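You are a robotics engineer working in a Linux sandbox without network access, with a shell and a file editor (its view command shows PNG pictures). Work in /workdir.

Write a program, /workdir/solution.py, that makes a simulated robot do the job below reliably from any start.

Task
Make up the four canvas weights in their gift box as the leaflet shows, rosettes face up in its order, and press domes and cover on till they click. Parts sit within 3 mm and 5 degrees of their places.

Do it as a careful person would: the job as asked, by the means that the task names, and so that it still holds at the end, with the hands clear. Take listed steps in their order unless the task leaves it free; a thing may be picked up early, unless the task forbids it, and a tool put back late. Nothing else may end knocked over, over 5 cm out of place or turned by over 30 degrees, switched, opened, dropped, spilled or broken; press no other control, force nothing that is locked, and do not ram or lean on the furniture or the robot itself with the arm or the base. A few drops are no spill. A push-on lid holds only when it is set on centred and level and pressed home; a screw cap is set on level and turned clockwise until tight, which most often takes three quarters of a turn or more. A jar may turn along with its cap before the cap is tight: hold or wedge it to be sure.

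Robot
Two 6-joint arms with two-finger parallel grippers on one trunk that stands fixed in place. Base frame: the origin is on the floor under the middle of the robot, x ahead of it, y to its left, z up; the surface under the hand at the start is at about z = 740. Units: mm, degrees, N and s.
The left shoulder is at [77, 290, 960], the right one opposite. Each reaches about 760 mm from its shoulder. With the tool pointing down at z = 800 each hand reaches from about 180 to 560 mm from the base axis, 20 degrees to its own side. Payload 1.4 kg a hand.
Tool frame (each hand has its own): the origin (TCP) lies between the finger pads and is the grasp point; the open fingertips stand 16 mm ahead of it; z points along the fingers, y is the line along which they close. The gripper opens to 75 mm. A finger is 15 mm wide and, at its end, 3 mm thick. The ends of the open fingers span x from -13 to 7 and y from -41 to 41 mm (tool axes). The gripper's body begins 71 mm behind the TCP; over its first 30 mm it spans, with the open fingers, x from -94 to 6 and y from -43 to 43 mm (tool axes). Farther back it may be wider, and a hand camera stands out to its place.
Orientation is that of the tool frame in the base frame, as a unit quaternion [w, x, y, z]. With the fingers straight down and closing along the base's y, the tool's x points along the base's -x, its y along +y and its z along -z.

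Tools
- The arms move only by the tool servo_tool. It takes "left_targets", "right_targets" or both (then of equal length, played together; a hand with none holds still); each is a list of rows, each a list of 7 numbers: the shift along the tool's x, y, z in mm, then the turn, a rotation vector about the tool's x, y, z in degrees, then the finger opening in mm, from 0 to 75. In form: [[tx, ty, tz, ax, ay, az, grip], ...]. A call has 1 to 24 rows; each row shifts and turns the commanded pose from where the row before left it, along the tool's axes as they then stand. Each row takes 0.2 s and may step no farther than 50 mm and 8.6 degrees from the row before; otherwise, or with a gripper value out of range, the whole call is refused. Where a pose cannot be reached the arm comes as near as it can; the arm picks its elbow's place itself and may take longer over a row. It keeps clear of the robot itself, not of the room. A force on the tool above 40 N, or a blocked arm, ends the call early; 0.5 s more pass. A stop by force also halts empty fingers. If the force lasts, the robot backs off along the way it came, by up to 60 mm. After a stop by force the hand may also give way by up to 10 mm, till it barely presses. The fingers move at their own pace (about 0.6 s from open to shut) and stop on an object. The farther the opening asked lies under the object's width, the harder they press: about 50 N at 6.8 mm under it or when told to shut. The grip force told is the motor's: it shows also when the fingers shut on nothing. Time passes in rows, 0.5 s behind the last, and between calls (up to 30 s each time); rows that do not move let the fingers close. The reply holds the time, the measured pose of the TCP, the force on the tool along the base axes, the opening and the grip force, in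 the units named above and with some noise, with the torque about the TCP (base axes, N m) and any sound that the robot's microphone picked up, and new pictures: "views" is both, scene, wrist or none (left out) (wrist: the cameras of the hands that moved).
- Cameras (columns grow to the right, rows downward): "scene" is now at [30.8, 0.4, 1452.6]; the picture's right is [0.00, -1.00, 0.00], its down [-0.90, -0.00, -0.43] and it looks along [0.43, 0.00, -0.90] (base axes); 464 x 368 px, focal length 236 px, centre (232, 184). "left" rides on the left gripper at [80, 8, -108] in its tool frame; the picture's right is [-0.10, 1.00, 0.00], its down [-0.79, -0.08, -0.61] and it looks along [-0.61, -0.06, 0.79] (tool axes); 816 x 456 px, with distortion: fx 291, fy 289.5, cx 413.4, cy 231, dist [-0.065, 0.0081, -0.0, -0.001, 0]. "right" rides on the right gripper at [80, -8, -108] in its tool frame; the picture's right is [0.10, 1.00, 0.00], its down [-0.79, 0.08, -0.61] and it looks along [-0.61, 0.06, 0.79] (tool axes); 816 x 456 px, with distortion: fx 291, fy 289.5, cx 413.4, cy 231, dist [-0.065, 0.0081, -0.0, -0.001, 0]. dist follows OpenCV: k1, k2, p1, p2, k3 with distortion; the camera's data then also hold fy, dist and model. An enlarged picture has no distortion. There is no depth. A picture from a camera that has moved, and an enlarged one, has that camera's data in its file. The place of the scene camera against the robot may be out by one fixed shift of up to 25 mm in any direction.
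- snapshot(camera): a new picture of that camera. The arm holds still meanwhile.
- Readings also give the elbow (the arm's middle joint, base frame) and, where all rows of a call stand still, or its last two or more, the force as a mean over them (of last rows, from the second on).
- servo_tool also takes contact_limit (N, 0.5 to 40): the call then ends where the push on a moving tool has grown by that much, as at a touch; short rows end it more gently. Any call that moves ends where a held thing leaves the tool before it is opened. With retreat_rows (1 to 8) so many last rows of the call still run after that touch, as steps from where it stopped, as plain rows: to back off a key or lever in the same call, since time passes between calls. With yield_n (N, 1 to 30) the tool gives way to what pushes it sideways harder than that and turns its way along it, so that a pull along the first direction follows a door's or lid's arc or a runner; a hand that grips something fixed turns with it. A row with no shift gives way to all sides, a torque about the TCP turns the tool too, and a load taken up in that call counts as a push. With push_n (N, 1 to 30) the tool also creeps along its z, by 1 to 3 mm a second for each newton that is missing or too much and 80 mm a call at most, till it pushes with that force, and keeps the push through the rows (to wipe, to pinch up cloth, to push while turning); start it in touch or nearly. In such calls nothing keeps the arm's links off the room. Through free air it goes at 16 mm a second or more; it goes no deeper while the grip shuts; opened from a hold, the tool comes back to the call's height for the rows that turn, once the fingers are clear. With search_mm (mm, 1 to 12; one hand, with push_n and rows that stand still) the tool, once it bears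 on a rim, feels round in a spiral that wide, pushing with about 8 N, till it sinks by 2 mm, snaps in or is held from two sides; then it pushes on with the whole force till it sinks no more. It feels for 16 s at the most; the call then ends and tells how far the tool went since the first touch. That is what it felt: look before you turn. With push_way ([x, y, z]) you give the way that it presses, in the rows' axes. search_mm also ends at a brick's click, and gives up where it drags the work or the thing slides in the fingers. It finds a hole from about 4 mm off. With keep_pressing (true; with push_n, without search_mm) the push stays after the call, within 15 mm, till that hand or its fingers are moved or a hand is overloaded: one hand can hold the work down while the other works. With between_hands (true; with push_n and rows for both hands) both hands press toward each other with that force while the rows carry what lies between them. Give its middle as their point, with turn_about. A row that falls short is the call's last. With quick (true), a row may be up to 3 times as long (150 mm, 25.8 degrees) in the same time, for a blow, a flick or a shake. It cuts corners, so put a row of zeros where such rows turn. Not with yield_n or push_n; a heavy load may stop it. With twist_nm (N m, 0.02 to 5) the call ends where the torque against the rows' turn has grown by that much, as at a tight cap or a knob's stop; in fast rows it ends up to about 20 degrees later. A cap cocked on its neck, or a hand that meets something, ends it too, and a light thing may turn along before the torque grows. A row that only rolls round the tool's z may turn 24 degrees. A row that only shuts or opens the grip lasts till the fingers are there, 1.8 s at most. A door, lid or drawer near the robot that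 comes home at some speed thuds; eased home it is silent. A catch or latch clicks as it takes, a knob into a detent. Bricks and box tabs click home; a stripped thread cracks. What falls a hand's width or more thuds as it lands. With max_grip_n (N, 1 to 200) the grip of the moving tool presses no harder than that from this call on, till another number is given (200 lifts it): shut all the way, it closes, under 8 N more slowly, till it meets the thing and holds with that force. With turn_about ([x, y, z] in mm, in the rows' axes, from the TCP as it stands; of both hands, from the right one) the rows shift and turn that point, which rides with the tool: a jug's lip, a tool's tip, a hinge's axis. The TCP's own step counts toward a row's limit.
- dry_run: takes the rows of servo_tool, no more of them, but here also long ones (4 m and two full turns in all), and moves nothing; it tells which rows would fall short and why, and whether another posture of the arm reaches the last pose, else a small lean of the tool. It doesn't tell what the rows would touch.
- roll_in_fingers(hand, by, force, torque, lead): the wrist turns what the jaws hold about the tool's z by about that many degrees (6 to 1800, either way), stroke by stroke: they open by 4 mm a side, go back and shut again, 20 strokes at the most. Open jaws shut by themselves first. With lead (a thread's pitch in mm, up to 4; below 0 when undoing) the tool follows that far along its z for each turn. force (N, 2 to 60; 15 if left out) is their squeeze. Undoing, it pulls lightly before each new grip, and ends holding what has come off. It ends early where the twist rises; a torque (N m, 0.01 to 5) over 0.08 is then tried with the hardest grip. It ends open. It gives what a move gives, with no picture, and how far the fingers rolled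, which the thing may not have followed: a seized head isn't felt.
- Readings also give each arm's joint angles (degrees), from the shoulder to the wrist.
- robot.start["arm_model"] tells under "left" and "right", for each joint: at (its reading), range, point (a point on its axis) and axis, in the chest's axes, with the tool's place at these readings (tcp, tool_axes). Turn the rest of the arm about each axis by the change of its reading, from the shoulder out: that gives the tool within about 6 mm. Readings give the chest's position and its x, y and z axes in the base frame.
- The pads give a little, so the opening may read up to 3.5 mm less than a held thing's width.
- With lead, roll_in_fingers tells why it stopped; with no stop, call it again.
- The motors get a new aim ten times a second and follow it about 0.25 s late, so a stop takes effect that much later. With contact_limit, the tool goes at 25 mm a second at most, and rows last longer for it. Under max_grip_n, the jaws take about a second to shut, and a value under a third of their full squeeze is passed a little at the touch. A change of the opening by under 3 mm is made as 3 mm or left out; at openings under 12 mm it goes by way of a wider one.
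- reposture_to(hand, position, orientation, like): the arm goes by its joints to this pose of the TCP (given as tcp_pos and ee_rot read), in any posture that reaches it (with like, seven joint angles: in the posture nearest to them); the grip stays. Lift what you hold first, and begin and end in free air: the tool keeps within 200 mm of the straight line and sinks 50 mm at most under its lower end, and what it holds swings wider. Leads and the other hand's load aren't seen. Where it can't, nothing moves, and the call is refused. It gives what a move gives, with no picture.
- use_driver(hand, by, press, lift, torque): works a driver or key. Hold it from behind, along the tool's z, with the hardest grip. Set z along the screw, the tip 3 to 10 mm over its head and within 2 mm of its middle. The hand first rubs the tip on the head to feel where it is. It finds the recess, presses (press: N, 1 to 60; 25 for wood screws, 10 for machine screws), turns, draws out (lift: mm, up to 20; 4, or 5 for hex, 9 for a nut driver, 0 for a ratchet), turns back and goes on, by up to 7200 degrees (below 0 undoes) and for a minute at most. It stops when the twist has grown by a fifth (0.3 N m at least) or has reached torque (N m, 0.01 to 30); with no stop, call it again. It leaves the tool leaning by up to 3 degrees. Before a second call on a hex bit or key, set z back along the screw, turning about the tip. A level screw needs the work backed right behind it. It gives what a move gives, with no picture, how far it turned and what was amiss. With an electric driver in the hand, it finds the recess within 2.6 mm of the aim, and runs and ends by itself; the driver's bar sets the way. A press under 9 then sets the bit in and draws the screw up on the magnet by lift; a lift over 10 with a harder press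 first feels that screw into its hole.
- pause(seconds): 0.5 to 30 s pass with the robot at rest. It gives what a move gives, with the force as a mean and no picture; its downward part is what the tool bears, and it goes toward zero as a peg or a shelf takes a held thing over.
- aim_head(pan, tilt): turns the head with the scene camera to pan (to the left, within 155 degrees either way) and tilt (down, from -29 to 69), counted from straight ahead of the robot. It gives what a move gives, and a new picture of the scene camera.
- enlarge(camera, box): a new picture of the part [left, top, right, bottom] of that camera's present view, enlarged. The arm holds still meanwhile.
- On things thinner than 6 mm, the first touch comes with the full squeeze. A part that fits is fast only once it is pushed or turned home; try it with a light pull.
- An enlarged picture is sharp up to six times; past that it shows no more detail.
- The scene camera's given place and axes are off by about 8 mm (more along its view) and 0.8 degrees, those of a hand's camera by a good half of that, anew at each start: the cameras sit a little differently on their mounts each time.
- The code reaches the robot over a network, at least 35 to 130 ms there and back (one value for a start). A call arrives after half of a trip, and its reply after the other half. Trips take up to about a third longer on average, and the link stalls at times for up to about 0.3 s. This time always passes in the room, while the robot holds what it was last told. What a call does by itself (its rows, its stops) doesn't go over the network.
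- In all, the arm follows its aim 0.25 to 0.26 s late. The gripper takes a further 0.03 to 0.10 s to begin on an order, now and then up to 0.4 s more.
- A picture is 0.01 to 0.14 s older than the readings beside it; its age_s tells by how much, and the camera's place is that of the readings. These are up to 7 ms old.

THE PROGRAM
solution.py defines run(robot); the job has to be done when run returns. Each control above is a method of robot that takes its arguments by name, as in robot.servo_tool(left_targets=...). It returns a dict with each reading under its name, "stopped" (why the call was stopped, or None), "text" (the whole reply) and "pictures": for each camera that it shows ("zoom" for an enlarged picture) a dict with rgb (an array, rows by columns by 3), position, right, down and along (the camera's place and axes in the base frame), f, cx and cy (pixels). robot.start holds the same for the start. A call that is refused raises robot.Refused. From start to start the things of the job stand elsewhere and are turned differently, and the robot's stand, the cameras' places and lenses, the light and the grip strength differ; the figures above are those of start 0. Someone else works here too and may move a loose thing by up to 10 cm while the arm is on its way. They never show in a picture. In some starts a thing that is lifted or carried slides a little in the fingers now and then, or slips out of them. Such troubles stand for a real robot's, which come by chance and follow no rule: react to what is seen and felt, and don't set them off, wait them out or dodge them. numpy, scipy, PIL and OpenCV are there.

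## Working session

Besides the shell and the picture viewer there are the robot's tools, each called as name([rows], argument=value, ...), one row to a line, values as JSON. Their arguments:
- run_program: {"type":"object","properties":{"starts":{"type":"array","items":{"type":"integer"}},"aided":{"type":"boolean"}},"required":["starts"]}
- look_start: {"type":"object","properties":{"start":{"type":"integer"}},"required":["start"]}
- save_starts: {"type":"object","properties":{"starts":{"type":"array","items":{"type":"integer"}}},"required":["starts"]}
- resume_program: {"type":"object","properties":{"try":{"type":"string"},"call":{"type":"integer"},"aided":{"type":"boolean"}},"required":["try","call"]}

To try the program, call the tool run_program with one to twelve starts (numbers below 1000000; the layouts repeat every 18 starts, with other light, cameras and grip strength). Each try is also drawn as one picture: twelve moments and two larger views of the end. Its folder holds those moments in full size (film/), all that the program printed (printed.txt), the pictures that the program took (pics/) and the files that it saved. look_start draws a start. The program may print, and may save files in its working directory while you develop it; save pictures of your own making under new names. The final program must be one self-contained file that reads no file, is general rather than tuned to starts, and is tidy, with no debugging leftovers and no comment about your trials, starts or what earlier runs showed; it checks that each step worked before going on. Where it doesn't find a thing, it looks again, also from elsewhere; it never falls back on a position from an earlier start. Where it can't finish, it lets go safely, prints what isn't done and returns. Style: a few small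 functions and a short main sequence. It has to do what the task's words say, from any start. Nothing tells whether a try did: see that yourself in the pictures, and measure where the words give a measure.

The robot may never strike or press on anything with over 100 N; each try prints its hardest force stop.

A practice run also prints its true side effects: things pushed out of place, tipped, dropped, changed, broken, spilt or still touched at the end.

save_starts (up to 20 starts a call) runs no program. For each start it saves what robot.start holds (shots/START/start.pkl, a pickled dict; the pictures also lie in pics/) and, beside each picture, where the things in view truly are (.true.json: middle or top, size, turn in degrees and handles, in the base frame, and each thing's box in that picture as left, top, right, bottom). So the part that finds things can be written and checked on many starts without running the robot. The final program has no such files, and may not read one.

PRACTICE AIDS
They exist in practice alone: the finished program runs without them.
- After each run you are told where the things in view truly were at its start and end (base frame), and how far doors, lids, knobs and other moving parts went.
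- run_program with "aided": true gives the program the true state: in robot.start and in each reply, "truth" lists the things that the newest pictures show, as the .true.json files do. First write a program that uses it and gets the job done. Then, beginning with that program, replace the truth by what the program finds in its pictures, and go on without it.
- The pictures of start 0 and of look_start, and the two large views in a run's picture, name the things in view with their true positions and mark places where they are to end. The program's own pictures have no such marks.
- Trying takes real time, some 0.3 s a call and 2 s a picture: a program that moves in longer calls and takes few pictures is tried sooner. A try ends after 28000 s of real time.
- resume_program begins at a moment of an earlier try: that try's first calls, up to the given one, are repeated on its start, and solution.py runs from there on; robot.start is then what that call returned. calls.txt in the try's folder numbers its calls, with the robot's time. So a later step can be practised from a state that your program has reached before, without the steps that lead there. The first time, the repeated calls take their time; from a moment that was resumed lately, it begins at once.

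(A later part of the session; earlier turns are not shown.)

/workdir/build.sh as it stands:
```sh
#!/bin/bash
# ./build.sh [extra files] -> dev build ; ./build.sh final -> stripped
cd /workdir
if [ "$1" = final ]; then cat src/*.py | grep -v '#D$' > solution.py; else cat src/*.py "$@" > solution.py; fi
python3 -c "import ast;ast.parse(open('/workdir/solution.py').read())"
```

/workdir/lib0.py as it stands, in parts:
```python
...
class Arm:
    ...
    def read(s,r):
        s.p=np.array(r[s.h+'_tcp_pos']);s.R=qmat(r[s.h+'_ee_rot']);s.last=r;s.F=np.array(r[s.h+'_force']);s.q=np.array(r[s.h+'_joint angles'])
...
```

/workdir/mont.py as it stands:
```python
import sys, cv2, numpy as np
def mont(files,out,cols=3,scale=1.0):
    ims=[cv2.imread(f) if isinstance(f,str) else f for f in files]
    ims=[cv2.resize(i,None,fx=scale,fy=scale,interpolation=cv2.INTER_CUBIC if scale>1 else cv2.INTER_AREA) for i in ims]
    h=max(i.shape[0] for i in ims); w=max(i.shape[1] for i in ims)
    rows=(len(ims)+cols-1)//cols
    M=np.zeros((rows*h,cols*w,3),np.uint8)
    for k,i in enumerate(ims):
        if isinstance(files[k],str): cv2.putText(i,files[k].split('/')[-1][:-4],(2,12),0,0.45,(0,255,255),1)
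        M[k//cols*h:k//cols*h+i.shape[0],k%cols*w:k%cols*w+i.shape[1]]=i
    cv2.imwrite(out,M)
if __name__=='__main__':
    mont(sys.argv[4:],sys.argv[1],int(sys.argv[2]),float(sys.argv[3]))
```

View /workdir/runs/066_start109/film.png

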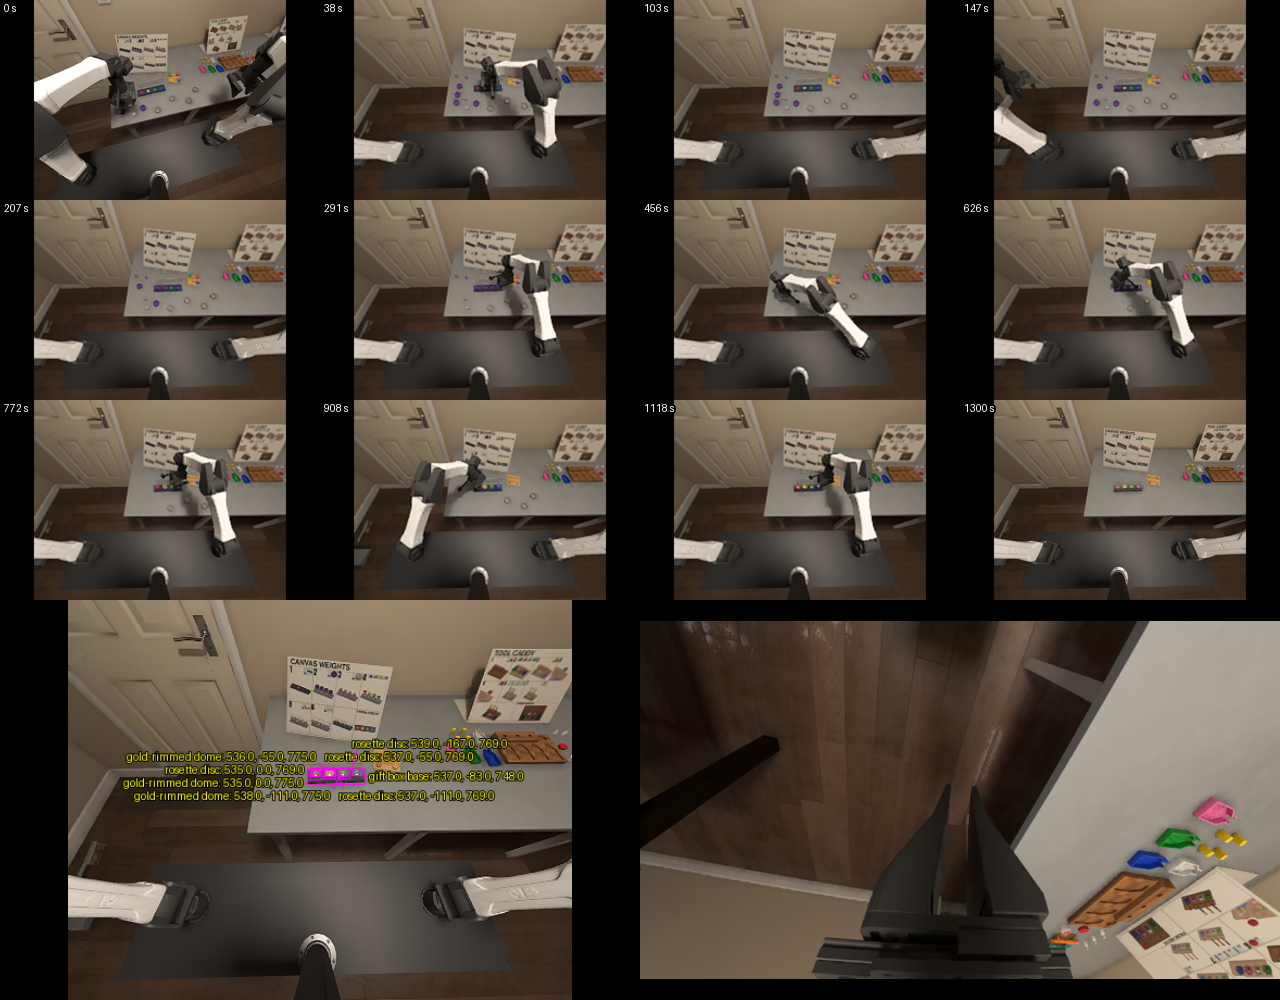

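```bash
cd /workdir && ./build.sh final && cp solution.py tmp/final_067.py && md5sum solution.py && wc -l solution.py && grep -nE "note\(|show\(|checkpoint|Counted|open\(|pickle|truth|#D|json|sleep" solution.py; echo "--- comments:"; grep -nE "^\s*#|  # " solution.py; python3 -m pyflakes solution.py 2>/dev/null; awk '{ if (length($0)>135) print FILENAME": "FNR": "length($0) }' solution.py; python3 - <<'EOF'
import ast,builtins
src=open('/workdir/solution.py').read(); t=ast.parse(src)
names={n.id for n in ast.walk(t) if isinstance(n,ast.Name) and isinstance(n.ctx,ast.Load)}
defs={n.id for n in ast.walk(t) if isinstance(n,ast.Name) and isinstance(n.ctx,ast.Store)}|{n.name for n in ast.walk(t) if isinstance(n,(ast.FunctionDef,ast.ClassDef))}|{a.arg for n in ast.walk(t) if isinstance(n,ast.arguments) for a in n.args+n.kwonlyargs+[x for x in (n.vararg,n.kwarg) if x]}|{(a.asname or a.name) for n in ast.walk(t) if isinstance(n,(ast.Import,ast.ImportFrom)) for a in n.names}|{n.name for n in ast.walk(t) if isinstance(n,ast.ExceptHandler)}
print('undefined',names-defs-set(dir(builtins)))
attrs={n.attr for n in ast.walk(t) if isinstance(n,ast.Attribute)}
print('unused',[n.name for n in ast.walk(t) if isinstance(n,(ast.FunctionDef,ast.ClassDef)) and n.name not in names|attrs and not n.name.startswith('__')])
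print('unused const',[n.id for s in t.body if isinstance(s,ast.Assign) for n in ast.walk(s.targets[0]) if isinstance(n,ast.Name) and n.id not in names])
EOF
ls runs | sed 's/.*start//' | sort -n | uniq | tail -3
```

```text
c9cdf6516fc20fc67afd7590c7f29b41  solution.py
1666 solution.py
--- comments:
24:# ---------------------------------------------------------------- poses
83:# ---------------------------------------------------------------- shapes
169:# ---------------------------------------------------------------- pictures
171:# Ranges of hue (degrees), saturation and brightness (the table's is 1).
342:# ---------------------------------------------------------------- arms
445:    # ---- moving
570:    # ---- seeing
630:# ---------------------------------------------------------------- finding things
732:# ---------------------------------------------------------------- what lies on the table
734:# grip, leeway: height of the fingertips above the foot and how far it may be out; seat: height of the foot in the box;
735:# rim: how far above its seat the foot meets the part below it; floor: where the fingertips would meet that part;
736:# play: how far off centre it may be let go; proud, lean: how far it may seem to stand up and lean when it is in;
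737:# least: lowest score that counts as a find.
956:# ---------------------------------------------------------------- getting ready
1177:# ---------------------------------------------------------------- holding and pressing
1274:# ---------------------------------------------------------------- shells, slugs, discs and domes
1444:# ---------------------------------------------------------------- the cover
1447:# The cover's way down: its height over the seat; then its shift along and across and its pitch and roll toward the leading corner.
1641:# ---------------------------------------------------------------- the job
solution.py: 617: 141
solution.py: 714: 136
undefined set()
unused ['run']
unused const []
110
111
112
```

run_program(starts=[116,117,118,119,120,121,122,123,124,125,126,127])

```text
start 116: the program ran to its end; ended at 1361 s after 944 calls; force stops 0; side effects: none; picture: runs/067_start116/film.png
truly, at the start (base frame, mm): gift box base middle [455.0, 127.0, 748.0], turned -95.0 degrees; weight shell middle [448.0, 381.0, 750.0], turned 97.0 degrees; steel slug middle [282.0, 180.0, 746.0], turned -29.0 degrees; rosette disc middle [531.0, -141.0, 757.0], turned -90.0 degrees; weight shell middle [351.0, 225.0, 750.0], turned 59.0 degrees; steel slug middle [324.0, 300.0, 746.0], turned 95.0 degrees; rosette disc middle [461.0, -71.0, 757.0], turned -90.0 degrees; weight shell middle [392.0, 307.0, 750.0], turned -80.0 degrees; steel slug middle [608.0, 425.0, 746.0], turned 82.0 degrees; rosette disc middle [531.0, -71.0, 757.0], turned -90.0 degrees; weight shell middle [319.0, 390.0, 750.0], turned 63.0 degrees; steel slug middle [480.0, 299.0, 746.0], turned 103.0 degrees; rosette disc middle [461.0, -141.0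, 757.0], turned -90.0 degrees; gold-rimmed dome middle [363.0, -28.0, 749.0], turned -15.0 degrees; gold-rimmed dome middle [456.0, -239.0, 749.0], turned 61.0 degrees; gold-rimmed dome middle [324.0, -213.0, 749.0], turned -44.0 degrees
truly, at the end (base frame, mm): gift box base middle [455.0, 127.0, 748.0], turned -94.0 degrees; weight shell middle [457.0, 155.0, 760.0], turned 6.0 degrees; steel slug middle [450.0, 43.0, 760.0], turned -89.0 degrees; rosette disc middle [461.0, 211.0, 769.0], turned -119.0 degrees; weight shell middle [450.0, 43.0, 760.0], turned -39.0 degrees; steel slug middle [457.0, 155.0, 760.0], turned 42.0 degrees; rosette disc middle [457.0, 155.0, 769.0], turned -93.0 degrees; weight shell middle [453.0, 99.0, 760.0], turned -169.0 degrees; rosette disc middle [453.0, 99.0, 769.0], turned -55.0 degrees; weight shell middle [461.0, 210.0, 760.0], turned 78.0 degrees; steel slug middle [453.0, 99.0, 760.0], turned 45.0 degrees; rosette disc middle [450.0, 43.0, 769.0], turned -56.0 degrees; gold-rimmed dome middle [457.0, 155.0, 775.0], turned 73.0 degrees; gold-rimmed dome middle [450.0, 43.0, 775.0], turned 96.0 degrees; gold-rimmed dome middle [453.0, 99.0, 775.0], turned -36.0 degrees; gold-rimmed dome middle [461.0, 210.0, 775.0], turned -86.0 degrees
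The box is made up and closed.

start 117: the program ran to its end; ended at 1134 s after 840 calls; force stops 0; side effects: none; picture: runs/067_start117/film.png
truly, at the start (base frame, mm): gift box base middle [452.0, 115.0, 748.0], turned -87.0 degrees; weight shell middle [289.0, 309.0, 750.0], turned -171.0 degrees; steel slug middle [518.0, 405.0, 746.0], turned 99.0 degrees; rosette disc middle [623.0, -120.0, 757.0], turned -85.0 degrees; weight shell middle [303.0, 230.0, 750.0], turned -33.0 degrees; steel slug middle [313.0, 426.0, 746.0], turned 67.0 degrees; rosette disc middle [547.0, -56.0, 757.0], turned -85.0 degrees; weight shell middle [375.0, 321.0, 750.0], turned -98.0 degrees; steel slug middle [584.0, 328.0, 746.0], turned -125.0 degrees; rosette disc middle [617.0, -50.0, 757.0], turned -85.0 degrees; weight shell middle [464.0, 279.0, 750.0], turned -12.0 degrees; steel slug middle [628.0, 399.0, 746.0], turned -44.0 degrees; rosette disc middle [554.0, -126.0, 757.0], turned -85.0 degrees; gold-rimmed dome middle [302.0, -167.0, 749.0], turned -151.0 degrees; gold-rimmed dome middle [441.0, -231.0, 749.0], turned 20.0 degrees; gold-rimmed dome middle [301.0, 122.0, 749.0], turned 137.0 degrees
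truly, at the end (base frame, mm): gift box base middle [452.0, 117.0, 748.0], turned -87.0 degrees; weight shell middle [450.0, 144.0, 760.0], turned 111.0 degrees; steel slug middle [449.0, 144.0, 760.0], turned -47.0 degrees; rosette disc middle [446.0, 201.0, 769.0], turned -34.0 degrees; weight shell middle [456.0, 33.0, 760.0], turned -140.0 degrees; steel slug middle [446.0, 201.0, 760.0], turned -1.0 degrees; rosette disc middle [449.0, 144.0, 769.0], turned -47.0 degrees; weight shell middle [447.0, 201.0, 760.0], turned -115.0 degrees; rosette disc middle [453.0, 89.0, 769.0], turned -50.0 degrees; weight shell middle [453.0, 89.0, 760.0], turned -175.0 degrees; rosette disc middle [455.0, 33.0, 769.0], turned -49.0 degrees; gold-rimmed dome middle [453.0, 89.0, 775.0], turned -162.0 degrees; gold-rimmed dome middle [456.0, 33.0, 775.0], turned -60.0 degrees; gold-rimmed dome middle [447.0, 201.0, 775.0], turned 113.0 degrees; gold-rimmed dome middle [450.0, 144.0, 775.0], turned 96.0 degrees; box cover middle [452.0, 117.0, 769.0], turned -87.0 degrees
The box is made up and closed.

start 118: the program ran to its end; ended at 1079 s after 837 calls; force stops 0; side effects: none; picture: runs/067_start118/film.png
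truly, at the start (base frame, mm): gift box base middle [387.0, -13.0, 748.0], turned -87.0 degrees; weight shell middle [208.0, 61.0, 750.0], turned -7.0 degrees; steel slug middle [263.0, -26.0, 746.0], turned -130.0 degrees; rosette disc middle [497.0, -252.0, 757.0], turned -67.0 degrees; weight shell middle [587.0, 238.0, 750.0], turned 156.0 degrees; steel slug middle [495.0, 154.0, 746.0], turned 16.0 degrees; rosette disc middle [405.0, -215.0, 757.0], turned -67.0 degrees; weight shell middle [300.0, 222.0, 750.0], turned -68.0 degrees; steel slug middle [374.0, 167.0, 746.0], turned -106.0 degrees; rosette disc middle [470.0, -188.0, 757.0], turned -67.0 degrees; weight shell middle [289.0, 42.0, 750.0], turned 161.0 degrees; steel slug middle [433.0, 167.0, 746.0], turned -173.0 degrees; rosette disc middle [433.0, -279.0, 757.0], turned -67.0 degrees; gold-rimmed dome middle [301.0, -227.0, 749.0], turned -1.0 degrees; gold-rimmed dome middle [208.0, -298.0, 749.0], turned 87.0 degrees; gold-rimmed dome middle [287.0, -139.0, 749.0], turned 39.0 degrees
truly, at the end (base frame, mm): gift box base middle [387.0, -12.0, 748.0], turned -88.0 degrees; weight shell middle [388.0, -40.0, 760.0], turned 70.0 degrees; steel slug middle [391.0, -96.0, 760.0], turned -138.0 degrees; rosette disc middle [383.0, 72.0, 769.0], turned -177.0 degrees; weight shell middle [384.0, 72.0, 760.0], turned 128.0 degrees; steel slug middle [388.0, -41.0, 760.0], turned -11.0 degrees; rosette disc middle [385.0, 15.0, 769.0], turned 22.0 degrees; weight shell middle [386.0, 15.0, 760.0], turned -122.0 degrees; steel slug middle [387.0, 15.0, 760.0], turned -141.0 degrees; rosette disc middle [388.0, -40.0, 769.0], turned -17.0 degrees; weight shell middle [391.0, -96.0, 760.0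], turned -178.0 degrees; steel slug middle [384.0, 72.0, 760.0], turned 158.0 degrees; rosette disc middle [391.0, -96.0, 769.0], turned -24.0 degrees; gold-rimmed dome middle [386.0, 15.0, 775.0], turned -65.0 degrees; gold-rimmed dome middle [388.0, -40.0, 775.0], turned 15.0 degrees; gold-rimmed dome middle [384.0, 72.0, 775.0], turned -39.0 degrees
The box is made up and closed.

start 119: the program ran to its end; ended at 1387 s after 1051 calls; force stops 0; side effects: none; picture: runs/067_start119/film.png
truly, at the start (base frame, mm): gift box base middle [437.0, -51.0, 748.0], turned -93.0 degrees; weight shell middle [252.0, -3.0, 750.0], turned 21.0 degrees; steel slug middle [647.0, 193.0, 746.0], turned 164.0 degrees; rosette disc middle [510.0, -315.0, 757.0], turned -96.0 degrees; weight shell middle [255.0, 230.0, 750.0], turned -13.0 degrees; steel slug middle [521.0, 140.0, 746.0], turned 77.0 degrees; rosette disc middle [447.0, -238.0, 757.0], turned -96.0 degrees; weight shell middle [415.0, 118.0, 750.0], turned -171.0 degrees; steel slug middle [254.0, 114.0, 746.0], turned 110.0 degrees; rosette disc middle [517.0, -245.0, 757.0], turned -96.0 degrees; weight shell middle [336.0, -11.0, 750.0], turned 112.0 degrees; steel slug middle [398.0, 185.0, 746.0], turned -112.0 degrees; rosette disc middle [440.0, -308.0, 757.0], turned -96.0 degrees; gold-rimmed dome middle [324.0, -100.0, 749.0], turned 84.0 degrees; gold-rimmed dome middle [322.0, -202.0, 749.0], turned -174.0 degrees; gold-rimmed dome middle [546.0, -423.0, 749.0], turned -163.0 degrees
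truly, at the end (base frame, mm): gift box base middle [403.0, -76.0, 748.0], turned -90.0 degrees; weight shell middle [403.0, -105.0, 760.0], turned 20.0 degrees; rosette disc middle [403.0, 8.0, 769.0], turned -19.0 degrees; weight shell middle [404.0, 7.0, 760.0], turned 54.0 degrees; steel slug middle [403.0, -104.0, 760.0], turned 52.0 degrees; rosette disc middle [404.0, -48.0, 769.0], turned -53.0 degrees; weight shell middle [403.0, -48.0, 760.0], turned -81.0 degrees; steel slug middle [403.0, -160.0, 760.0], turned 97.0 degrees; rosette disc middle [402.0, -105.0, 769.0], turned -57.0 degrees; weight shell middle [403.0, -161.0, 760.0], turned 104.0 degrees; steel slug middle [403.0, -48.0, 760.0], turned -29.0 degrees; rosette disc middle [403.0, -161.0, 769.0], turned -41.0 degrees; gold-rimmed dome middle [404.0, 7.0, 775.0], turned 147.0 degrees; gold-rimmed dome middle [403.0, -48.0, 775.0], turned -110.0 degrees; gold-rimmed dome middle [403.0, -105.0, 775.0], turned -176.0 degrees; gold-rimmed dome middle [403.0, -161.0, 775.0], turned -50.0 degrees
The box is made up and closed.

start 120: the program ran to its end; ended at 1169 s after 879 calls; force stops 0; side effects: none; picture: runs/067_start120/film.png
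truly, at the start (base frame, mm): gift box base middle [395.0, 43.0, 748.0], turned -48.0 degrees; weight shell middle [304.0, 200.0, 750.0], turned 62.0 degrees; steel slug middle [642.0, 285.0, 746.0], turned 35.0 degrees; rosette disc middle [531.0, -231.0, 757.0], turned -90.0 degrees; weight shell middle [311.0, 277.0, 750.0], turned -83.0 degrees; steel slug middle [382.0, 192.0, 746.0], turned 8.0 degrees; rosette disc middle [460.0, -161.0, 757.0], turned -90.0 degrees; weight shell middle [579.0, 222.0, 750.0], turned 97.0 degrees; steel slug middle [582.0, 294.0, 746.0], turned -41.0 degrees; rosette disc middle [530.0, -161.0, 757.0], turned -90.0 degrees; weight shell middle [380.0, 288.0, 750.0], turned -96.0 degrees; steel slug middle [476.0, 234.0, 746.0], turned -147.0 degrees; rosette disc middle [461.0, -231.0, 757.0], turned -90.0 degrees; gold-rimmed dome middle [337.0, -319.0, 749.0], turned -92.0 degrees; gold-rimmed dome middle [366.0, -248.0, 749.0], turned -86.0 degrees; gold-rimmed dome middle [327.0, -173.0, 749.0], turned -131.0 degrees
truly, at the end (base frame, mm): gift box base middle [395.0, 44.0, 748.0], turned -48.0 degrees; weight shell middle [450.0, -19.0, 760.0], turned -25.0 degrees; rosette disc middle [338.0, 106.0, 769.0], turned 3.0 degrees; weight shell middle [376.0, 64.0, 760.0], turned -131.0 degrees; steel slug middle [451.0, -20.0, 760.0], turned -12.0 degrees; rosette disc middle [376.0, 65.0, 769.0], turned -151.0 degrees; weight shell middle [413.0, 22.0, 760.0], turned 177.0 degrees; rosette disc middle [412.0, 22.0, 769.0], turned -18.0 degrees; weight shell middle [339.0, 106.0, 760.0], turned -128.0 degrees; steel slug middle [376.0, 64.0, 760.0], turned -174.0 degrees; rosette disc middle [451.0, -20.0, 769.0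], turned -136.0 degrees; gold-rimmed dome middle [450.0, -19.0, 775.0], turned -141.0 degrees; gold-rimmed dome middle [376.0, 64.0, 775.0], turned -136.0 degrees; gold-rimmed dome middle [339.0, 106.0, 775.0], turned 167.0 degrees; gold-rimmed dome middle [413.0, 22.0, 775.0], turned -130.0 degrees; box cover middle [395.0, 44.0, 769.0], turned -48.0 degrees
The box is made up and closed.

start 121: the program ran to its end; ended at 1192 s after 885 calls; force stops 0; side effects: none; picture: runs/067_start121/film.png
truly, at the start (base frame, mm): gift box base middle [340.0, -67.0, 748.0], turned -88.0 degrees; weight shell middle [211.0, 152.0, 750.0], turned -82.0 degrees; steel slug middle [341.0, 183.0, 746.0], turned 94.0 degrees; rosette disc middle [377.0, -317.0, 757.0], turned -75.0 degrees; weight shell middle [363.0, 106.0, 750.0], turned 97.0 degrees; steel slug middle [531.0, 96.0, 746.0], turned -117.0 degrees; rosette disc middle [292.0, -267.0, 757.0], turned -75.0 degrees; weight shell middle [288.0, 104.0, 750.0], turned -18.0 degrees; steel slug middle [449.0, 217.0, 746.0], turned 141.0 degrees; rosette disc middle [359.0, -249.0, 757.0], turned -75.0 degrees; weight shell middle [248.0, 6.0, 750.0], turned 146.0 degrees; steel slug middle [435.0, 100.0, 746.0], turned 50.0 degrees; rosette disc middle [310.0, -335.0, 757.0], turned -75.0 degrees; gold-rimmed dome middle [246.0, -86.0, 749.0], turned 156.0 degrees; gold-rimmed dome middle [523.0, -277.0, 749.0], turned 71.0 degrees; gold-rimmed dome middle [204.0, -270.0, 749.0], turned -125.0 degrees
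truly, at the end (base frame, mm): gift box base middle [338.0, -69.0, 748.0], turned -88.0 degrees; weight shell middle [336.0, 16.0, 760.0], turned -64.0 degrees; steel slug middle [338.0, -41.0, 760.0], turned 67.0 degrees; rosette disc middle [336.0, 15.0, 769.0], turned -20.0 degrees; weight shell middle [337.0, -40.0, 760.0], turned 78.0 degrees; steel slug middle [340.0, -154.0, 760.0], turned -151.0 degrees; rosette disc middle [337.0, -41.0, 769.0], turned -9.0 degrees; weight shell middle [339.0, -97.0, 760.0], turned -10.0 degrees; steel slug middle [336.0, 15.0, 760.0], turned 107.0 degrees; rosette disc middle [338.0, -96.0, 769.0], turned -31.0 degrees; weight shell middle [340.0, -153.0, 760.0], turned -112.0 degrees; steel slug middle [338.0, -97.0, 760.0], turned 116.0 degrees; rosette disc middle [341.0, -153.0, 769.0], turned -9.0 degrees; gold-rimmed dome middle [336.0, 16.0, 775.0], turned 97.0 degrees; gold-rimmed dome middle [340.0, -153.0, 775.0], turned -140.0 degrees; gold-rimmed dome middle [339.0, -97.0, 775.0], turned -179.0 degrees
The box is made up and closed.

start 122: the program ran to its end; ended at 1420 s after 1103 calls; force stops 0; side effects: none; picture: runs/067_start122/film.png
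truly, at the start (base frame, mm): gift box base middle [463.0, 42.0, 748.0], turned -86.0 degrees; weight shell middle [315.0, 225.0, 750.0], turned -114.0 degrees; steel slug middle [324.0, 69.0, 746.0], turned -19.0 degrees; rosette disc middle [569.0, -201.0, 757.0], turned -81.0 degrees; weight shell middle [694.0, 218.0, 750.0], turned 17.0 degrees; steel slug middle [404.0, 208.0, 746.0], turned -44.0 degrees; rosette disc middle [489.0, -143.0, 757.0], turned -81.0 degrees; weight shell middle [388.0, 79.0, 750.0], turned -90.0 degrees; steel slug middle [475.0, 257.0, 746.0], turned 89.0 degrees; rosette disc middle [558.0, -132.0, 757.0], turned -81.0 degrees; weight shell middle [338.0, -21.0, 750.0], turned 26.0 degrees; steel slug middle [395.0, 277.0, 746.0], turned -117.0 degrees; rosette disc middle [500.0, -212.0, 757.0], turned -81.0 degrees; gold-rimmed dome middle [441.0, -302.0, 749.0], turned 58.0 degrees; gold-rimmed dome middle [573.0, -337.0, 749.0], turned 135.0 degrees; gold-rimmed dome middle [343.0, -112.0, 749.0], turned 149.0 degrees
truly, at the end (base frame, mm): gift box base middle [462.0, 43.0, 748.0], turned -87.0 degrees; weight shell middle [457.0, 127.0, 760.0], turned -168.0 degrees; steel slug middle [467.0, -40.0, 760.0], turned -28.0 degrees; rosette disc middle [456.0, 127.0, 769.0], turned -30.0 degrees; weight shell middle [460.0, 72.0, 760.0], turned -6.0 degrees; steel slug middle [463.0, 15.0, 760.0], turned 23.0 degrees; rosette disc middle [460.0, 71.0, 769.0], turned -45.0 degrees; weight shell middle [463.0, 15.0, 760.0], turned -18.0 degrees; rosette disc middle [463.0, 16.0, 769.0], turned -46.0 degrees; weight shell middle [467.0, -40.0, 760.0], turned -77.0 degrees; steel slug middle [457.0, 127.0, 760.0],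 turned -151.0 degrees; rosette disc middle [467.0, -40.0, 769.0], turned -167.0 degrees; gold-rimmed dome middle [463.0, 15.0, 775.0], turned -11.0 degrees; gold-rimmed dome middle [467.0, -40.0, 775.0], turned -160.0 degrees; gold-rimmed dome middle [457.0, 127.0, 775.0], turned 61.0 degrees; gold-rimmed dome middle [460.0, 72.0, 775.0], turned -83.0 degrees
The box is made up and closed.

start 123: the program ran to its end; ended at 1185 s after 849 calls; force stops 0; side effects: none; picture: runs/067_start123/film.png
truly, at the start (base frame, mm): gift box base middle [415.0, 11.0, 748.0], turned -92.0 degrees; weight shell middle [260.0, 212.0, 750.0], turned 125.0 degrees; steel slug middle [593.0, 257.0, 746.0], turned -149.0 degrees; rosette disc middle [565.0, -161.0, 757.0], turned -87.0 degrees; weight shell middle [322.0, 121.0, 750.0], turned -41.0 degrees; steel slug middle [277.0, 41.0, 746.0], turned -21.0 degrees; rosette disc middle [492.0, -95.0, 757.0], turned -87.0 degrees; weight shell middle [283.0, -28.0, 750.0], turned 59.0 degrees; steel slug middle [403.0, 191.0, 746.0], turned -62.0 degrees; rosette disc middle [562.0, -92.0, 757.0], turned -87.0 degrees; weight shell middle [422.0, 270.0, 750.0], turned -89.0 degrees; steel slug middle [286.0, 310.0, 746.0], turned -24.0 degrees; rosette disc middle [495.0, -165.0, 757.0], turned -87.0 degrees; gold-rimmed dome middle [456.0, -326.0, 749.0], turned -40.0 degrees; gold-rimmed dome middle [243.0, -271.0, 749.0], turned -101.0 degrees; gold-rimmed dome middle [370.0, -180.0, 749.0], turned -18.0 degrees
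truly, at the end (base frame, mm): gift box base middle [415.0, 12.0, 748.0], turned -92.0 degrees; weight shell middle [416.0, 39.0, 760.0], turned 115.0 degrees; rosette disc middle [419.0, 96.0, 769.0], turned -55.0 degrees; weight shell middle [414.0, -16.0, 760.0], turned -123.0 degrees; steel slug middle [412.0, -73.0, 760.0], turned -36.0 degrees; rosette disc middle [417.0, 39.0, 769.0], turned -56.0 degrees; weight shell middle [412.0, -73.0, 760.0], turned 40.0 degrees; steel slug middle [415.0, -16.0, 760.0], turned -162.0 degrees; rosette disc middle [414.0, -16.0, 769.0], turned -57.0 degrees; weight shell middle [419.0, 96.0, 760.0], turned -153.0 degrees; steel slug middle [419.0, 96.0, 760.0], turned -104.0 degrees; rosette disc middle [412.0, -73.0, 769.0], turned -102.0 degrees; gold-rimmed dome middle [412.0, -73.0, 775.0], turned 12.0 degrees; gold-rimmed dome middle [416.0, 39.0, 775.0], turned -81.0 degrees; gold-rimmed dome middle [419.0, 96.0, 775.0], turned 112.0 degrees; gold-rimmed dome middle [414.0, -16.0, 775.0], turned -33.0 degrees
The box is made up and closed.

start 124: the program ran to its end; ended at 1195 s after 834 calls; force stops 0; side effects: none; picture: runs/067_start124/film.png
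truly, at the start (base frame, mm): gift box base middle [361.0, 135.0, 748.0], turned -86.0 degrees; weight shell middle [232.0, 191.0, 750.0], turned 22.0 degrees; steel slug middle [404.0, 323.0, 746.0], turned -16.0 degrees; rosette disc middle [475.0, -149.0, 757.0], turned -86.0 degrees; weight shell middle [214.0, 365.0, 750.0], turned 12.0 degrees; steel slug middle [468.0, 296.0, 746.0], turned -89.0 degrees; rosette disc middle [401.0, -84.0, 757.0], turned -86.0 degrees; weight shell middle [220.0, 272.0, 750.0], turned -22.0 degrees; steel slug middle [446.0, 390.0, 746.0], turned 165.0 degrees; rosette disc middle [470.0, -79.0, 757.0], turned -86.0 degrees; weight shell middle [304.0, 383.0, 750.0], turned 67.0 degrees; steel slug middle [569.0, 394.0, 746.0], turned 134.0 degrees; rosette disc middle [405.0, -154.0, 757.0], turned -86.0 degrees; gold-rimmed dome middle [241.0, 43.0, 749.0], turned 137.0 degrees; gold-rimmed dome middle [223.0, -67.0, 749.0], turned -24.0 degrees; gold-rimmed dome middle [307.0, -95.0, 749.0], turned -69.0 degrees
truly, at the end (base frame, mm): gift box base middle [361.0, 136.0, 748.0], turned -86.0 degrees; weight shell middle [367.0, 52.0, 760.0], turned -40.0 degrees; steel slug middle [362.0, 108.0, 760.0], turned -68.0 degrees; rosette disc middle [354.0, 220.0, 769.0], turned -73.0 degrees; weight shell middle [358.0, 164.0, 760.0], turned -113.0 degrees; steel slug middle [367.0, 52.0, 760.0], turned -131.0 degrees; rosette disc middle [358.0, 164.0, 769.0], turned 15.0 degrees; weight shell middle [362.0, 109.0, 760.0], turned -117.0 degrees; steel slug middle [358.0, 164.0, 760.0], turned 112.0 degrees; rosette disc middle [362.0, 108.0, 769.0], turned 131.0 degrees; weight shell middle [354.0, 220.0, 760.0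], turned 30.0 degrees; rosette disc middle [367.0, 52.0, 769.0], turned -15.0 degrees; gold-rimmed dome middle [354.0, 220.0, 775.0], turned 148.0 degrees; gold-rimmed dome middle [358.0, 164.0, 775.0], turned -102.0 degrees; gold-rimmed dome middle [362.0, 109.0, 775.0], turned -10.0 degrees; gold-rimmed dome middle [367.0, 52.0, 775.0], turned -12.0 degrees
The box is made up and closed.

start 125: the program ran to its end; ended at 1216 s after 901 calls; force stops 0; side effects: none; picture: runs/067_start125/film.png
truly, at the start (base frame, mm): gift box base middle [413.0, 135.0, 748.0], turned 56.0 degrees; weight shell middle [380.0, 316.0, 750.0], turned 105.0 degrees; steel slug middle [500.0, 299.0, 746.0], turned -175.0 degrees; rosette disc middle [546.0, -123.0, 757.0], turned -86.0 degrees; weight shell middle [304.0, 354.0, 750.0], turned 175.0 degrees; steel slug middle [610.0, 418.0, 746.0], turned 12.0 degrees; rosette disc middle [471.0, -58.0, 757.0], turned -86.0 degrees; weight shell middle [610.0, 348.0, 750.0], turned 27.0 degrees; steel slug middle [574.0, 274.0, 746.0], turned -72.0 degrees; rosette disc middle [541.0, -53.0, 757.0], turned -86.0 degrees; weight shell middle [376.0, 404.0, 750.0], turned -102.0 degrees; steel slug middle [540.0, 368.0, 746.0], turned -124.0 degrees; rosette disc middle [476.0, -128.0, 757.0], turned -86.0 degrees; gold-rimmed dome middle [350.0, -265.0, 749.0], turned -126.0 degrees; gold-rimmed dome middle [642.0, -68.0, 749.0], turned 180.0 degrees; gold-rimmed dome middle [364.0, -72.0, 749.0], turned 84.0 degrees
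truly, at the end (base frame, mm): gift box base middle [415.0, 133.0, 748.0], turned 57.0 degrees; weight shell middle [368.0, 62.0, 760.0], turned 69.0 degrees; steel slug middle [400.0, 110.0, 760.0], turned -125.0 degrees; rosette disc middle [369.0, 62.0, 769.0], turned -56.0 degrees; weight shell middle [430.0, 156.0, 760.0], turned -174.0 degrees; rosette disc middle [399.0, 111.0, 769.0], turned -66.0 degrees; weight shell middle [399.0, 110.0, 760.0], turned -66.0 degrees; steel slug middle [368.0, 62.0, 760.0], turned 102.0 degrees; rosette disc middle [430.0, 156.0, 769.0], turned -61.0 degrees; weight shell middle [461.0, 203.0, 760.0], turned -86.0 degrees; rosette disc middle [461.0, 203.0, 769.0], turned -2.0 degrees; gold-rimmed dome middle [368.0, 62.0, 775.0], turned -23.0 degrees; gold-rimmed dome middle [461.0, 203.0, 775.0], turned -162.0 degrees; gold-rimmed dome middle [430.0, 156.0, 775.0], turned -113.0 degrees; gold-rimmed dome middle [399.0, 110.0, 775.0], turned -107.0 degrees; box cover middle [415.0, 133.0, 769.0], turned -123.0 degrees
The box is made up and closed.

start 126: the program ran to its end; ended at 1203 s after 933 calls; force stops 0; side effects: none; picture: runs/067_start126/film.png
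truly, at the start (base frame, mm): gift box base middle [373.0, 23.0, 748.0], turned -92.0 degrees; weight shell middle [211.0, 226.0, 750.0], turned 2.0 degrees; steel slug middle [407.0, 199.0, 746.0], turned 107.0 degrees; rosette disc middle [455.0, -213.0, 757.0], turned -72.0 degrees; weight shell middle [229.0, 306.0, 750.0], turned 127.0 degrees; steel slug middle [230.0, 160.0, 746.0], turned -166.0 degrees; rosette disc middle [367.0, -167.0, 757.0], turned -72.0 degrees; weight shell middle [316.0, 301.0, 750.0], turned 116.0 degrees; steel slug middle [393.0, 264.0, 746.0], turned -174.0 degrees; rosette disc middle [433.0, -146.0, 757.0], turned -72.0 degrees; weight shell middle [228.0, 75.0, 750.0], turned 47.0 degrees; steel slug middle [316.0, 227.0, 746.0], turned -72.0 degrees; rosette disc middle [388.0, -234.0, 757.0], turned -72.0 degrees; gold-rimmed dome middle [251.0, -40.0, 749.0], turned 109.0 degrees; gold-rimmed dome middle [274.0, -165.0, 749.0], turned 102.0 degrees; gold-rimmed dome middle [394.0, -345.0, 749.0], turned -34.0 degrees
truly, at the end (base frame, mm): gift box base middle [375.0, 19.0, 748.0], turned -93.0 degrees; weight shell middle [373.0, -9.0, 760.0], turned 87.0 degrees; steel slug middle [372.0, -8.0, 760.0], turned 45.0 degrees; rosette disc middle [380.0, 103.0, 769.0], turned -33.0 degrees; weight shell middle [380.0, 104.0, 760.0], turned 177.0 degrees; steel slug middle [369.0, -65.0, 760.0], turned -77.0 degrees; rosette disc middle [376.0, 47.0, 769.0], turned -157.0 degrees; weight shell middle [376.0, 48.0, 760.0], turned 44.0 degrees; steel slug middle [380.0, 104.0, 760.0], turned 142.0 degrees; rosette disc middle [373.0, -8.0, 769.0], turned -36.0 degrees; weight shell middle [370.0, -65.0, 760.0],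 turned 50.0 degrees; steel slug middle [376.0, 48.0, 760.0], turned -88.0 degrees; rosette disc middle [370.0, -65.0, 769.0], turned -34.0 degrees; gold-rimmed dome middle [380.0, 104.0, 775.0], turned 93.0 degrees; gold-rimmed dome middle [376.0, 48.0, 775.0], turned -9.0 degrees; gold-rimmed dome middle [370.0, -65.0, 775.0], turned 23.0 degrees
The box is made up and closed.

start 127: the program ran to its end; ended at 2090 s after 1338 calls; force stops 0; side effects: none; picture: runs/067_start127/film.png
truly, at the start (base frame, mm): gift box base middle [536.0, -84.0, 748.0], turned -88.0 degrees; weight shell middle [557.0, 154.0, 750.0], turned 49.0 degrees; steel slug middle [658.0, 101.0, 746.0], turned -34.0 degrees; rosette disc middle [651.0, -354.0, 757.0], turned -99.0 degrees; weight shell middle [401.0, 164.0, 750.0], turned -78.0 degrees; steel slug middle [671.0, 189.0, 746.0], turned -20.0 degrees; rosette disc middle [594.0, -273.0, 757.0], turned -99.0 degrees; weight shell middle [473.0, 163.0, 750.0], turned -90.0 degrees; steel slug middle [358.0, 84.0, 746.0], turned -113.0 degrees; rosette disc middle [663.0, -285.0, 757.0], turned -99.0 degrees; weight shell middle [393.0, 13.0, 750.0], turned -68.0 degrees; steel slug middle [436.0, 102.0, 746.0], turned -95.0 degrees; rosette disc middle [582.0, -342.0, 757.0], turned -99.0 degrees; gold-rimmed dome middle [353.0, -91.0, 749.0], turned 27.0 degrees; gold-rimmed dome middle [368.0, -351.0, 749.0], turned -161.0 degrees; gold-rimmed dome middle [420.0, -227.0, 749.0], turned -160.0 degrees
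truly, at the end (base frame, mm): gift box base middle [482.0, -310.0, 748.0], turned 49.0 degrees; weight shell middle [501.0, -289.0, 760.0], turned 144.0 degrees; rosette disc middle [426.0, -373.0, 773.0], turned 119.0 degrees; weight shell middle [464.0, -330.0, 760.0], turned 64.0 degrees; rosette disc middle [463.0, -331.0, 769.0], turned 111.0 degrees; weight shell middle [423.0, -374.0, 765.0], turned 47.0 degrees; rosette disc middle [501.0, -290.0, 769.0], turned 99.0 degrees; weight shell middle [537.0, -247.0, 760.0], turned -24.0 degrees; rosette disc middle [538.0, -248.0, 769.0], turned 100.0 degrees; gold-rimmed dome middle [426.0, -373.0, 779.0], turned 169.0 degrees; gold-rimmed dome middle [501.0, -289.0, 775.0], turned -104.0 degrees; gold-rimmed dome middle [464.0, -330.0, 775.0], turned 68.0 degrees; gold-rimmed dome middle [537.0, -247.0, 775.0], turned 12.0 degrees; box cover middle [639.0, -100.0, 760.0], turned 93.0 degrees
Not done: cover (the box is not where it was; the cover part is out of reach; no cover part is in sight).
```

```bash
cd /workdir && md5sum solution.py && cat /tmp/trk.py && for s in 127 119; do python3 /tmp/trk.py 067_start$s; done; cat /tmp/seq.py
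```

```text
c9cdf6516fc20fc67afd7590c7f29b41  solution.py
import sys,json,glob,cv2,numpy as np
sys.path.insert(0,'/workdir')
import solution as S
run=sys.argv[1]
calls=[l.split() for l in open(f'/workdir/runs/{run}/calls.txt')]
pics=sorted([f for f in glob.glob(f'/workdir/runs/{run}/pics/*.png') if not f.split('/')[-1].startswith('000_')],key=lambda f:int(f.split('/')[-1].split('_')[0]))
pc=[c for c in calls if c[3] in('enlarge','aim_head','snapshot')]
group=[]
def load(f):
    d=json.load(open(f[:-3]+'json')); d['rgb']=cv2.imread(f)[...,::-1]; return d
items=[(f,float(c[1]),json.load(open(f[:-3]+'json'))['position'][2]>1300 and c[3]=='enlarge') for f,c in zip(pics,pc)]
i=0
while i<len(items):
    if all(h for _,_,h in items[i:i+8]) and len(items[i:i+8])==8 and items[i+7][1]-items[i][1]<3:
        chart=S.Map([S.View(load(f)) for f,_,_ in items[i:i+8]],(150,-550),(790,550))
        b=S.box_on_chart(chart,S.BOX,S.pose(turn=(0,0,90)))
        print(run,'survey at',items[i][1],items[i][0].split('/')[-1], None if b is None else (b[:3,3].round(),round(S.azimuth_of(b[:3,0]),1)))
        i+=8
    else: i+=1
067_start127 survey at 12.3 008_zoom.png (array([545., -89., 735.]), np.float64(91.7))
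067_start127 survey at 86.0 062_zoom.png (array([545., -89., 735.]), np.float64(91.7))
067_start127 survey at 418.5 330_zoom.png (array([548., -99., 743.]), np.float64(91.2))
067_start127 survey at 512.2 386_zoom.png (array([ 549., -100.,  741.]), np.float64(91.3))
067_start127 survey at 658.2 502_zoom.png (array([551., -99., 741.]), np.float64(91.3))
067_start127 survey at 869.8 665_zoom.png (array([549., -99., 740.]), np.float64(89.4))
067_start127 survey at 1577.5 1156_zoom.png (array([ 488., -313.,  733.]), np.float64(48.8))
067_start127 survey at 1593.7 1165_zoom.png (array([ 488., -313.,  733.]), np.float64(48.7))
067_start127 survey at 1610.2 1174_zoom.png (array([ 488., -313.,  734.]), np.float64(48.7))
067_start127 survey at 1642.2 1189_zoom.png (array([ 478., -306.,  769.]), np.float64(48.8))
067_start127 survey at 1714.1 1224_zoom.png (array([ 488., -313.,  733.]), np.float64(48.8))
067_start127 survey at 1745.9 1238_zoom.png (array([ 478., -306.,  769.]), np.float64(48.8))
067_start127 survey at 1819.9 1273_zoom.png (array([ 488., -313.,  733.]), np.float64(48.8))
067_start127 survey at 1849.6 1287_zoom.png (array([ 488., -313.,  734.]), np.float64(48.8))
067_start127 survey at 1909.0 1317_zoom.png (array([ 488., -313.,  733.]), np.float64(48.7))
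067_start127 survey at 1942.2 1331_zoom.png (array([ 488., -313.,  733.]), np.float64(48.8))
067_start127 survey at 2001.6 1361_zoom.png (array([ 488., -313.,  733.]), np.float64(48.8))
067_start127 survey at 2032.0 1375_zoom.png (array([ 479., -306.,  769.]), np.float64(48.8))
067_start119 survey at 12.4 008_zoom.png (array([428., -54., 749.]), np.float64(86.9))
067_start119 survey at 94.8 072_zoom.png (array([400., -84., 749.]), np.float64(87.1))
067_start119 survey at 97.8 081_zoom.png (array([400., -84., 749.]), np.float64(87.1))
067_start119 survey at 179.7 141_zoom.png (array([400., -84., 749.]), np.float64(87.1))
067_start119 survey at 707.4 597_zoom.png (array([395., -77., 751.]), np.float64(89.0))
import sys,json,glob,cv2,re,numpy as np
sys.path.insert(0,'/workdir')
from mont import mont
run,t0,t1=sys.argv[1],float(sys.argv[2]),float(sys.argv[3]); out=sys.argv[4]; cols=int(sys.argv[5]); w=int(sys.argv[6]); every=int(sys.argv[7]) if len(sys.argv)>7 else 1
calls=[l.split() for l in open(f'/workdir/runs/{run}/calls.txt')]
pics=sorted([f for f in glob.glob(f'/workdir/runs/{run}/pics/*.png') if not f.split('/')[-1].startswith('000_')],key=lambda f:int(f.split('/')[-1].split('_')[0]))
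pc=[c for c in calls if c[3] in('enlarge','aim_head','snapshot')]
print(len(pics),len(pc))
ims=[]
for f,c in zip(pics,pc):
    t=float(c[1])
    if t0<=t<=t1:
        d=json.load(open(f[:-3]+'json'))
        head=d['position'][2]>1300
        if head and len(sys.argv)<=8: continue
        im=cv2.imread(f); s=min(w/im.shape[1],w*0.56/im.shape[0]); im=cv2.resize(im,None,fx=s,fy=s,interpolation=cv2.INTER_AREA)
        cv2.putText(im,f"{f.split('/')[-1][:-9]} {t:.0f}s",(3,12),0,0.42,(0,255,255),1); ims.append(im)
ims=ims[::every]
print(len(ims)); mont(ims,out,cols,1.0)
```

View /workdir/runs/067_start127/film.png

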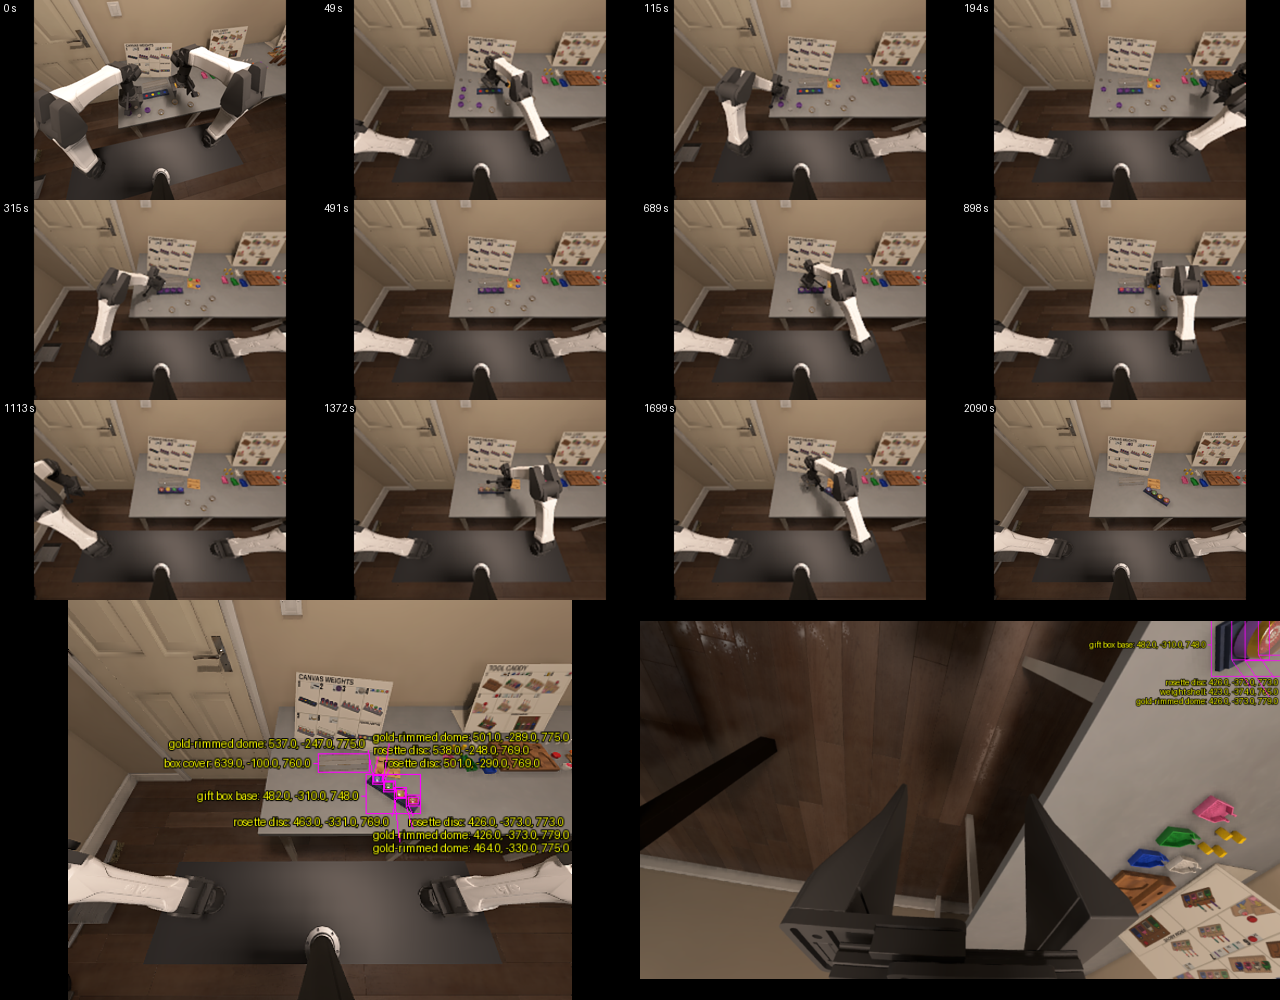

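```bash
cd /workdir && python3 /tmp/seq.py 067_start127 1400 1600 /tmp/s127.jpg 6 300 1 head; awk '$2>1470 && $2<1590' runs/067_start127/calls.txt | awk '{printf "%s:%s:%s  ", $1,$2,substr($4,1,5)} END{print ""}' | fold -w 220; cat /tmp/tips.py; python3 /tmp/tips.py 067_start127 1400 1600
```

```text
392 392
44
1060:1475.1:servo  1061:1475.2:enlar  1062:1480.1:enlar  1063:1487.6:servo  1064:1492.9:servo  1065:1495.8:servo  1066:1496.5:repos  1067:1501.2:servo  1068:1505.9:servo  1069:1510.6:servo  1070:1515.3:servo  1071:1519.9
:servo  1072:1524.6:servo  1073:1529.3:servo  1074:1533.9:servo  1075:1538.6:servo  1076:1543.3:servo  1077:1543.3:enlar  1078:1553.2:servo  1079:1556.6:servo  1080:1557.4:repos  1081:1559.3:servo  1082:1560.1:servo  108
3:1560.8:servo  1084:1561.6:servo  1085:1562.3:servo  1086:1563.1:servo  1087:1563.9:servo  1088:1564.6:servo  1089:1565.4:servo  1090:1566.1:servo  1091:1567.5:servo  1092:1569.0:servo  1093:1574.4:servo  1094:1576.7:se
rvo  1095:1577.5:repos  1096:1577.5:enlar  1097:1577.6:enlar  1098:1577.7:enlar  1099:1577.7:enlar  1100:1577.8:enlar  1101:1577.8:enlar  1102:1577.9:enlar  1103:1577.9:enlar  1104:1587.5:enlar  
import sys,json,glob,numpy as np
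sys.path.insert(0,'/workdir')
import solution as S
from scipy.spatial.transform import Rotation as R
run,t0,t1=sys.argv[1],float(sys.argv[2]),float(sys.argv[3])
def mount(s):
    m=np.eye(4); m[:3,3]=(80,8*s,-108); m[:3,:3]=R.from_matrix(np.c_[(-.10*s,1,0),(-.79,-.08*s,-.61),(-.61,-.06*s,.79)]).as_matrix(); return m
calls=[l.split() for l in open(f'/workdir/runs/{run}/calls.txt')]
pics=sorted([f for f in glob.glob(f'/workdir/runs/{run}/pics/*.png') if not f.split('/')[-1].startswith('000_')],key=lambda f:int(f.split('/')[-1].split('_')[0]))
pc=[c for c in calls if c[3] in('enlarge','aim_head','snapshot')]
for f,c in zip(pics,pc):
    d=json.load(open(f[:-3]+'json'))
    if t0<=float(c[1])<=t1 and d['position'][2]<1300:
        print(f.split('/')[-1][:-9],'call',c[0],c[1],'camera',np.round(d['position'],1))
1071 call 1013 1403.1 camera [505.5 -71.1 905.4]
1074 call 1016 1408.5 camera [504.2 -71.3 902.9]
1076 call 1018 1412.4 camera [504.1 -71.3 902.8]
1079 call 1021 1418.7 camera [496.5 -63.7 895.5]
1088 call 1030 1429.7 camera [493.  -58.7 927. ]
1095 call 1037 1438.6 camera [493.8 -53.8 911.4]
1103 call 1044 1447.6 camera [485.7 -48.2 896.5]
1107 call 1048 1453.0 camera [486.5 -48.  897.2]
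1109 call 1050 1456.5 camera [486.8 -47.9 897.2]
1111 call 1052 1459.4 camera [486.9 -47.9 897.3]
1113 call 1054 1462.9 camera [486.9 -47.8 897.4]
1117 call 1058 1467.9 camera [483.7 -56.2 889.3]
1120 call 1061 1475.2 camera [493.1 -62.4 890. ]
1137 call 1077 1543.3 camera [ 494.1 -264.5  926.5]
```

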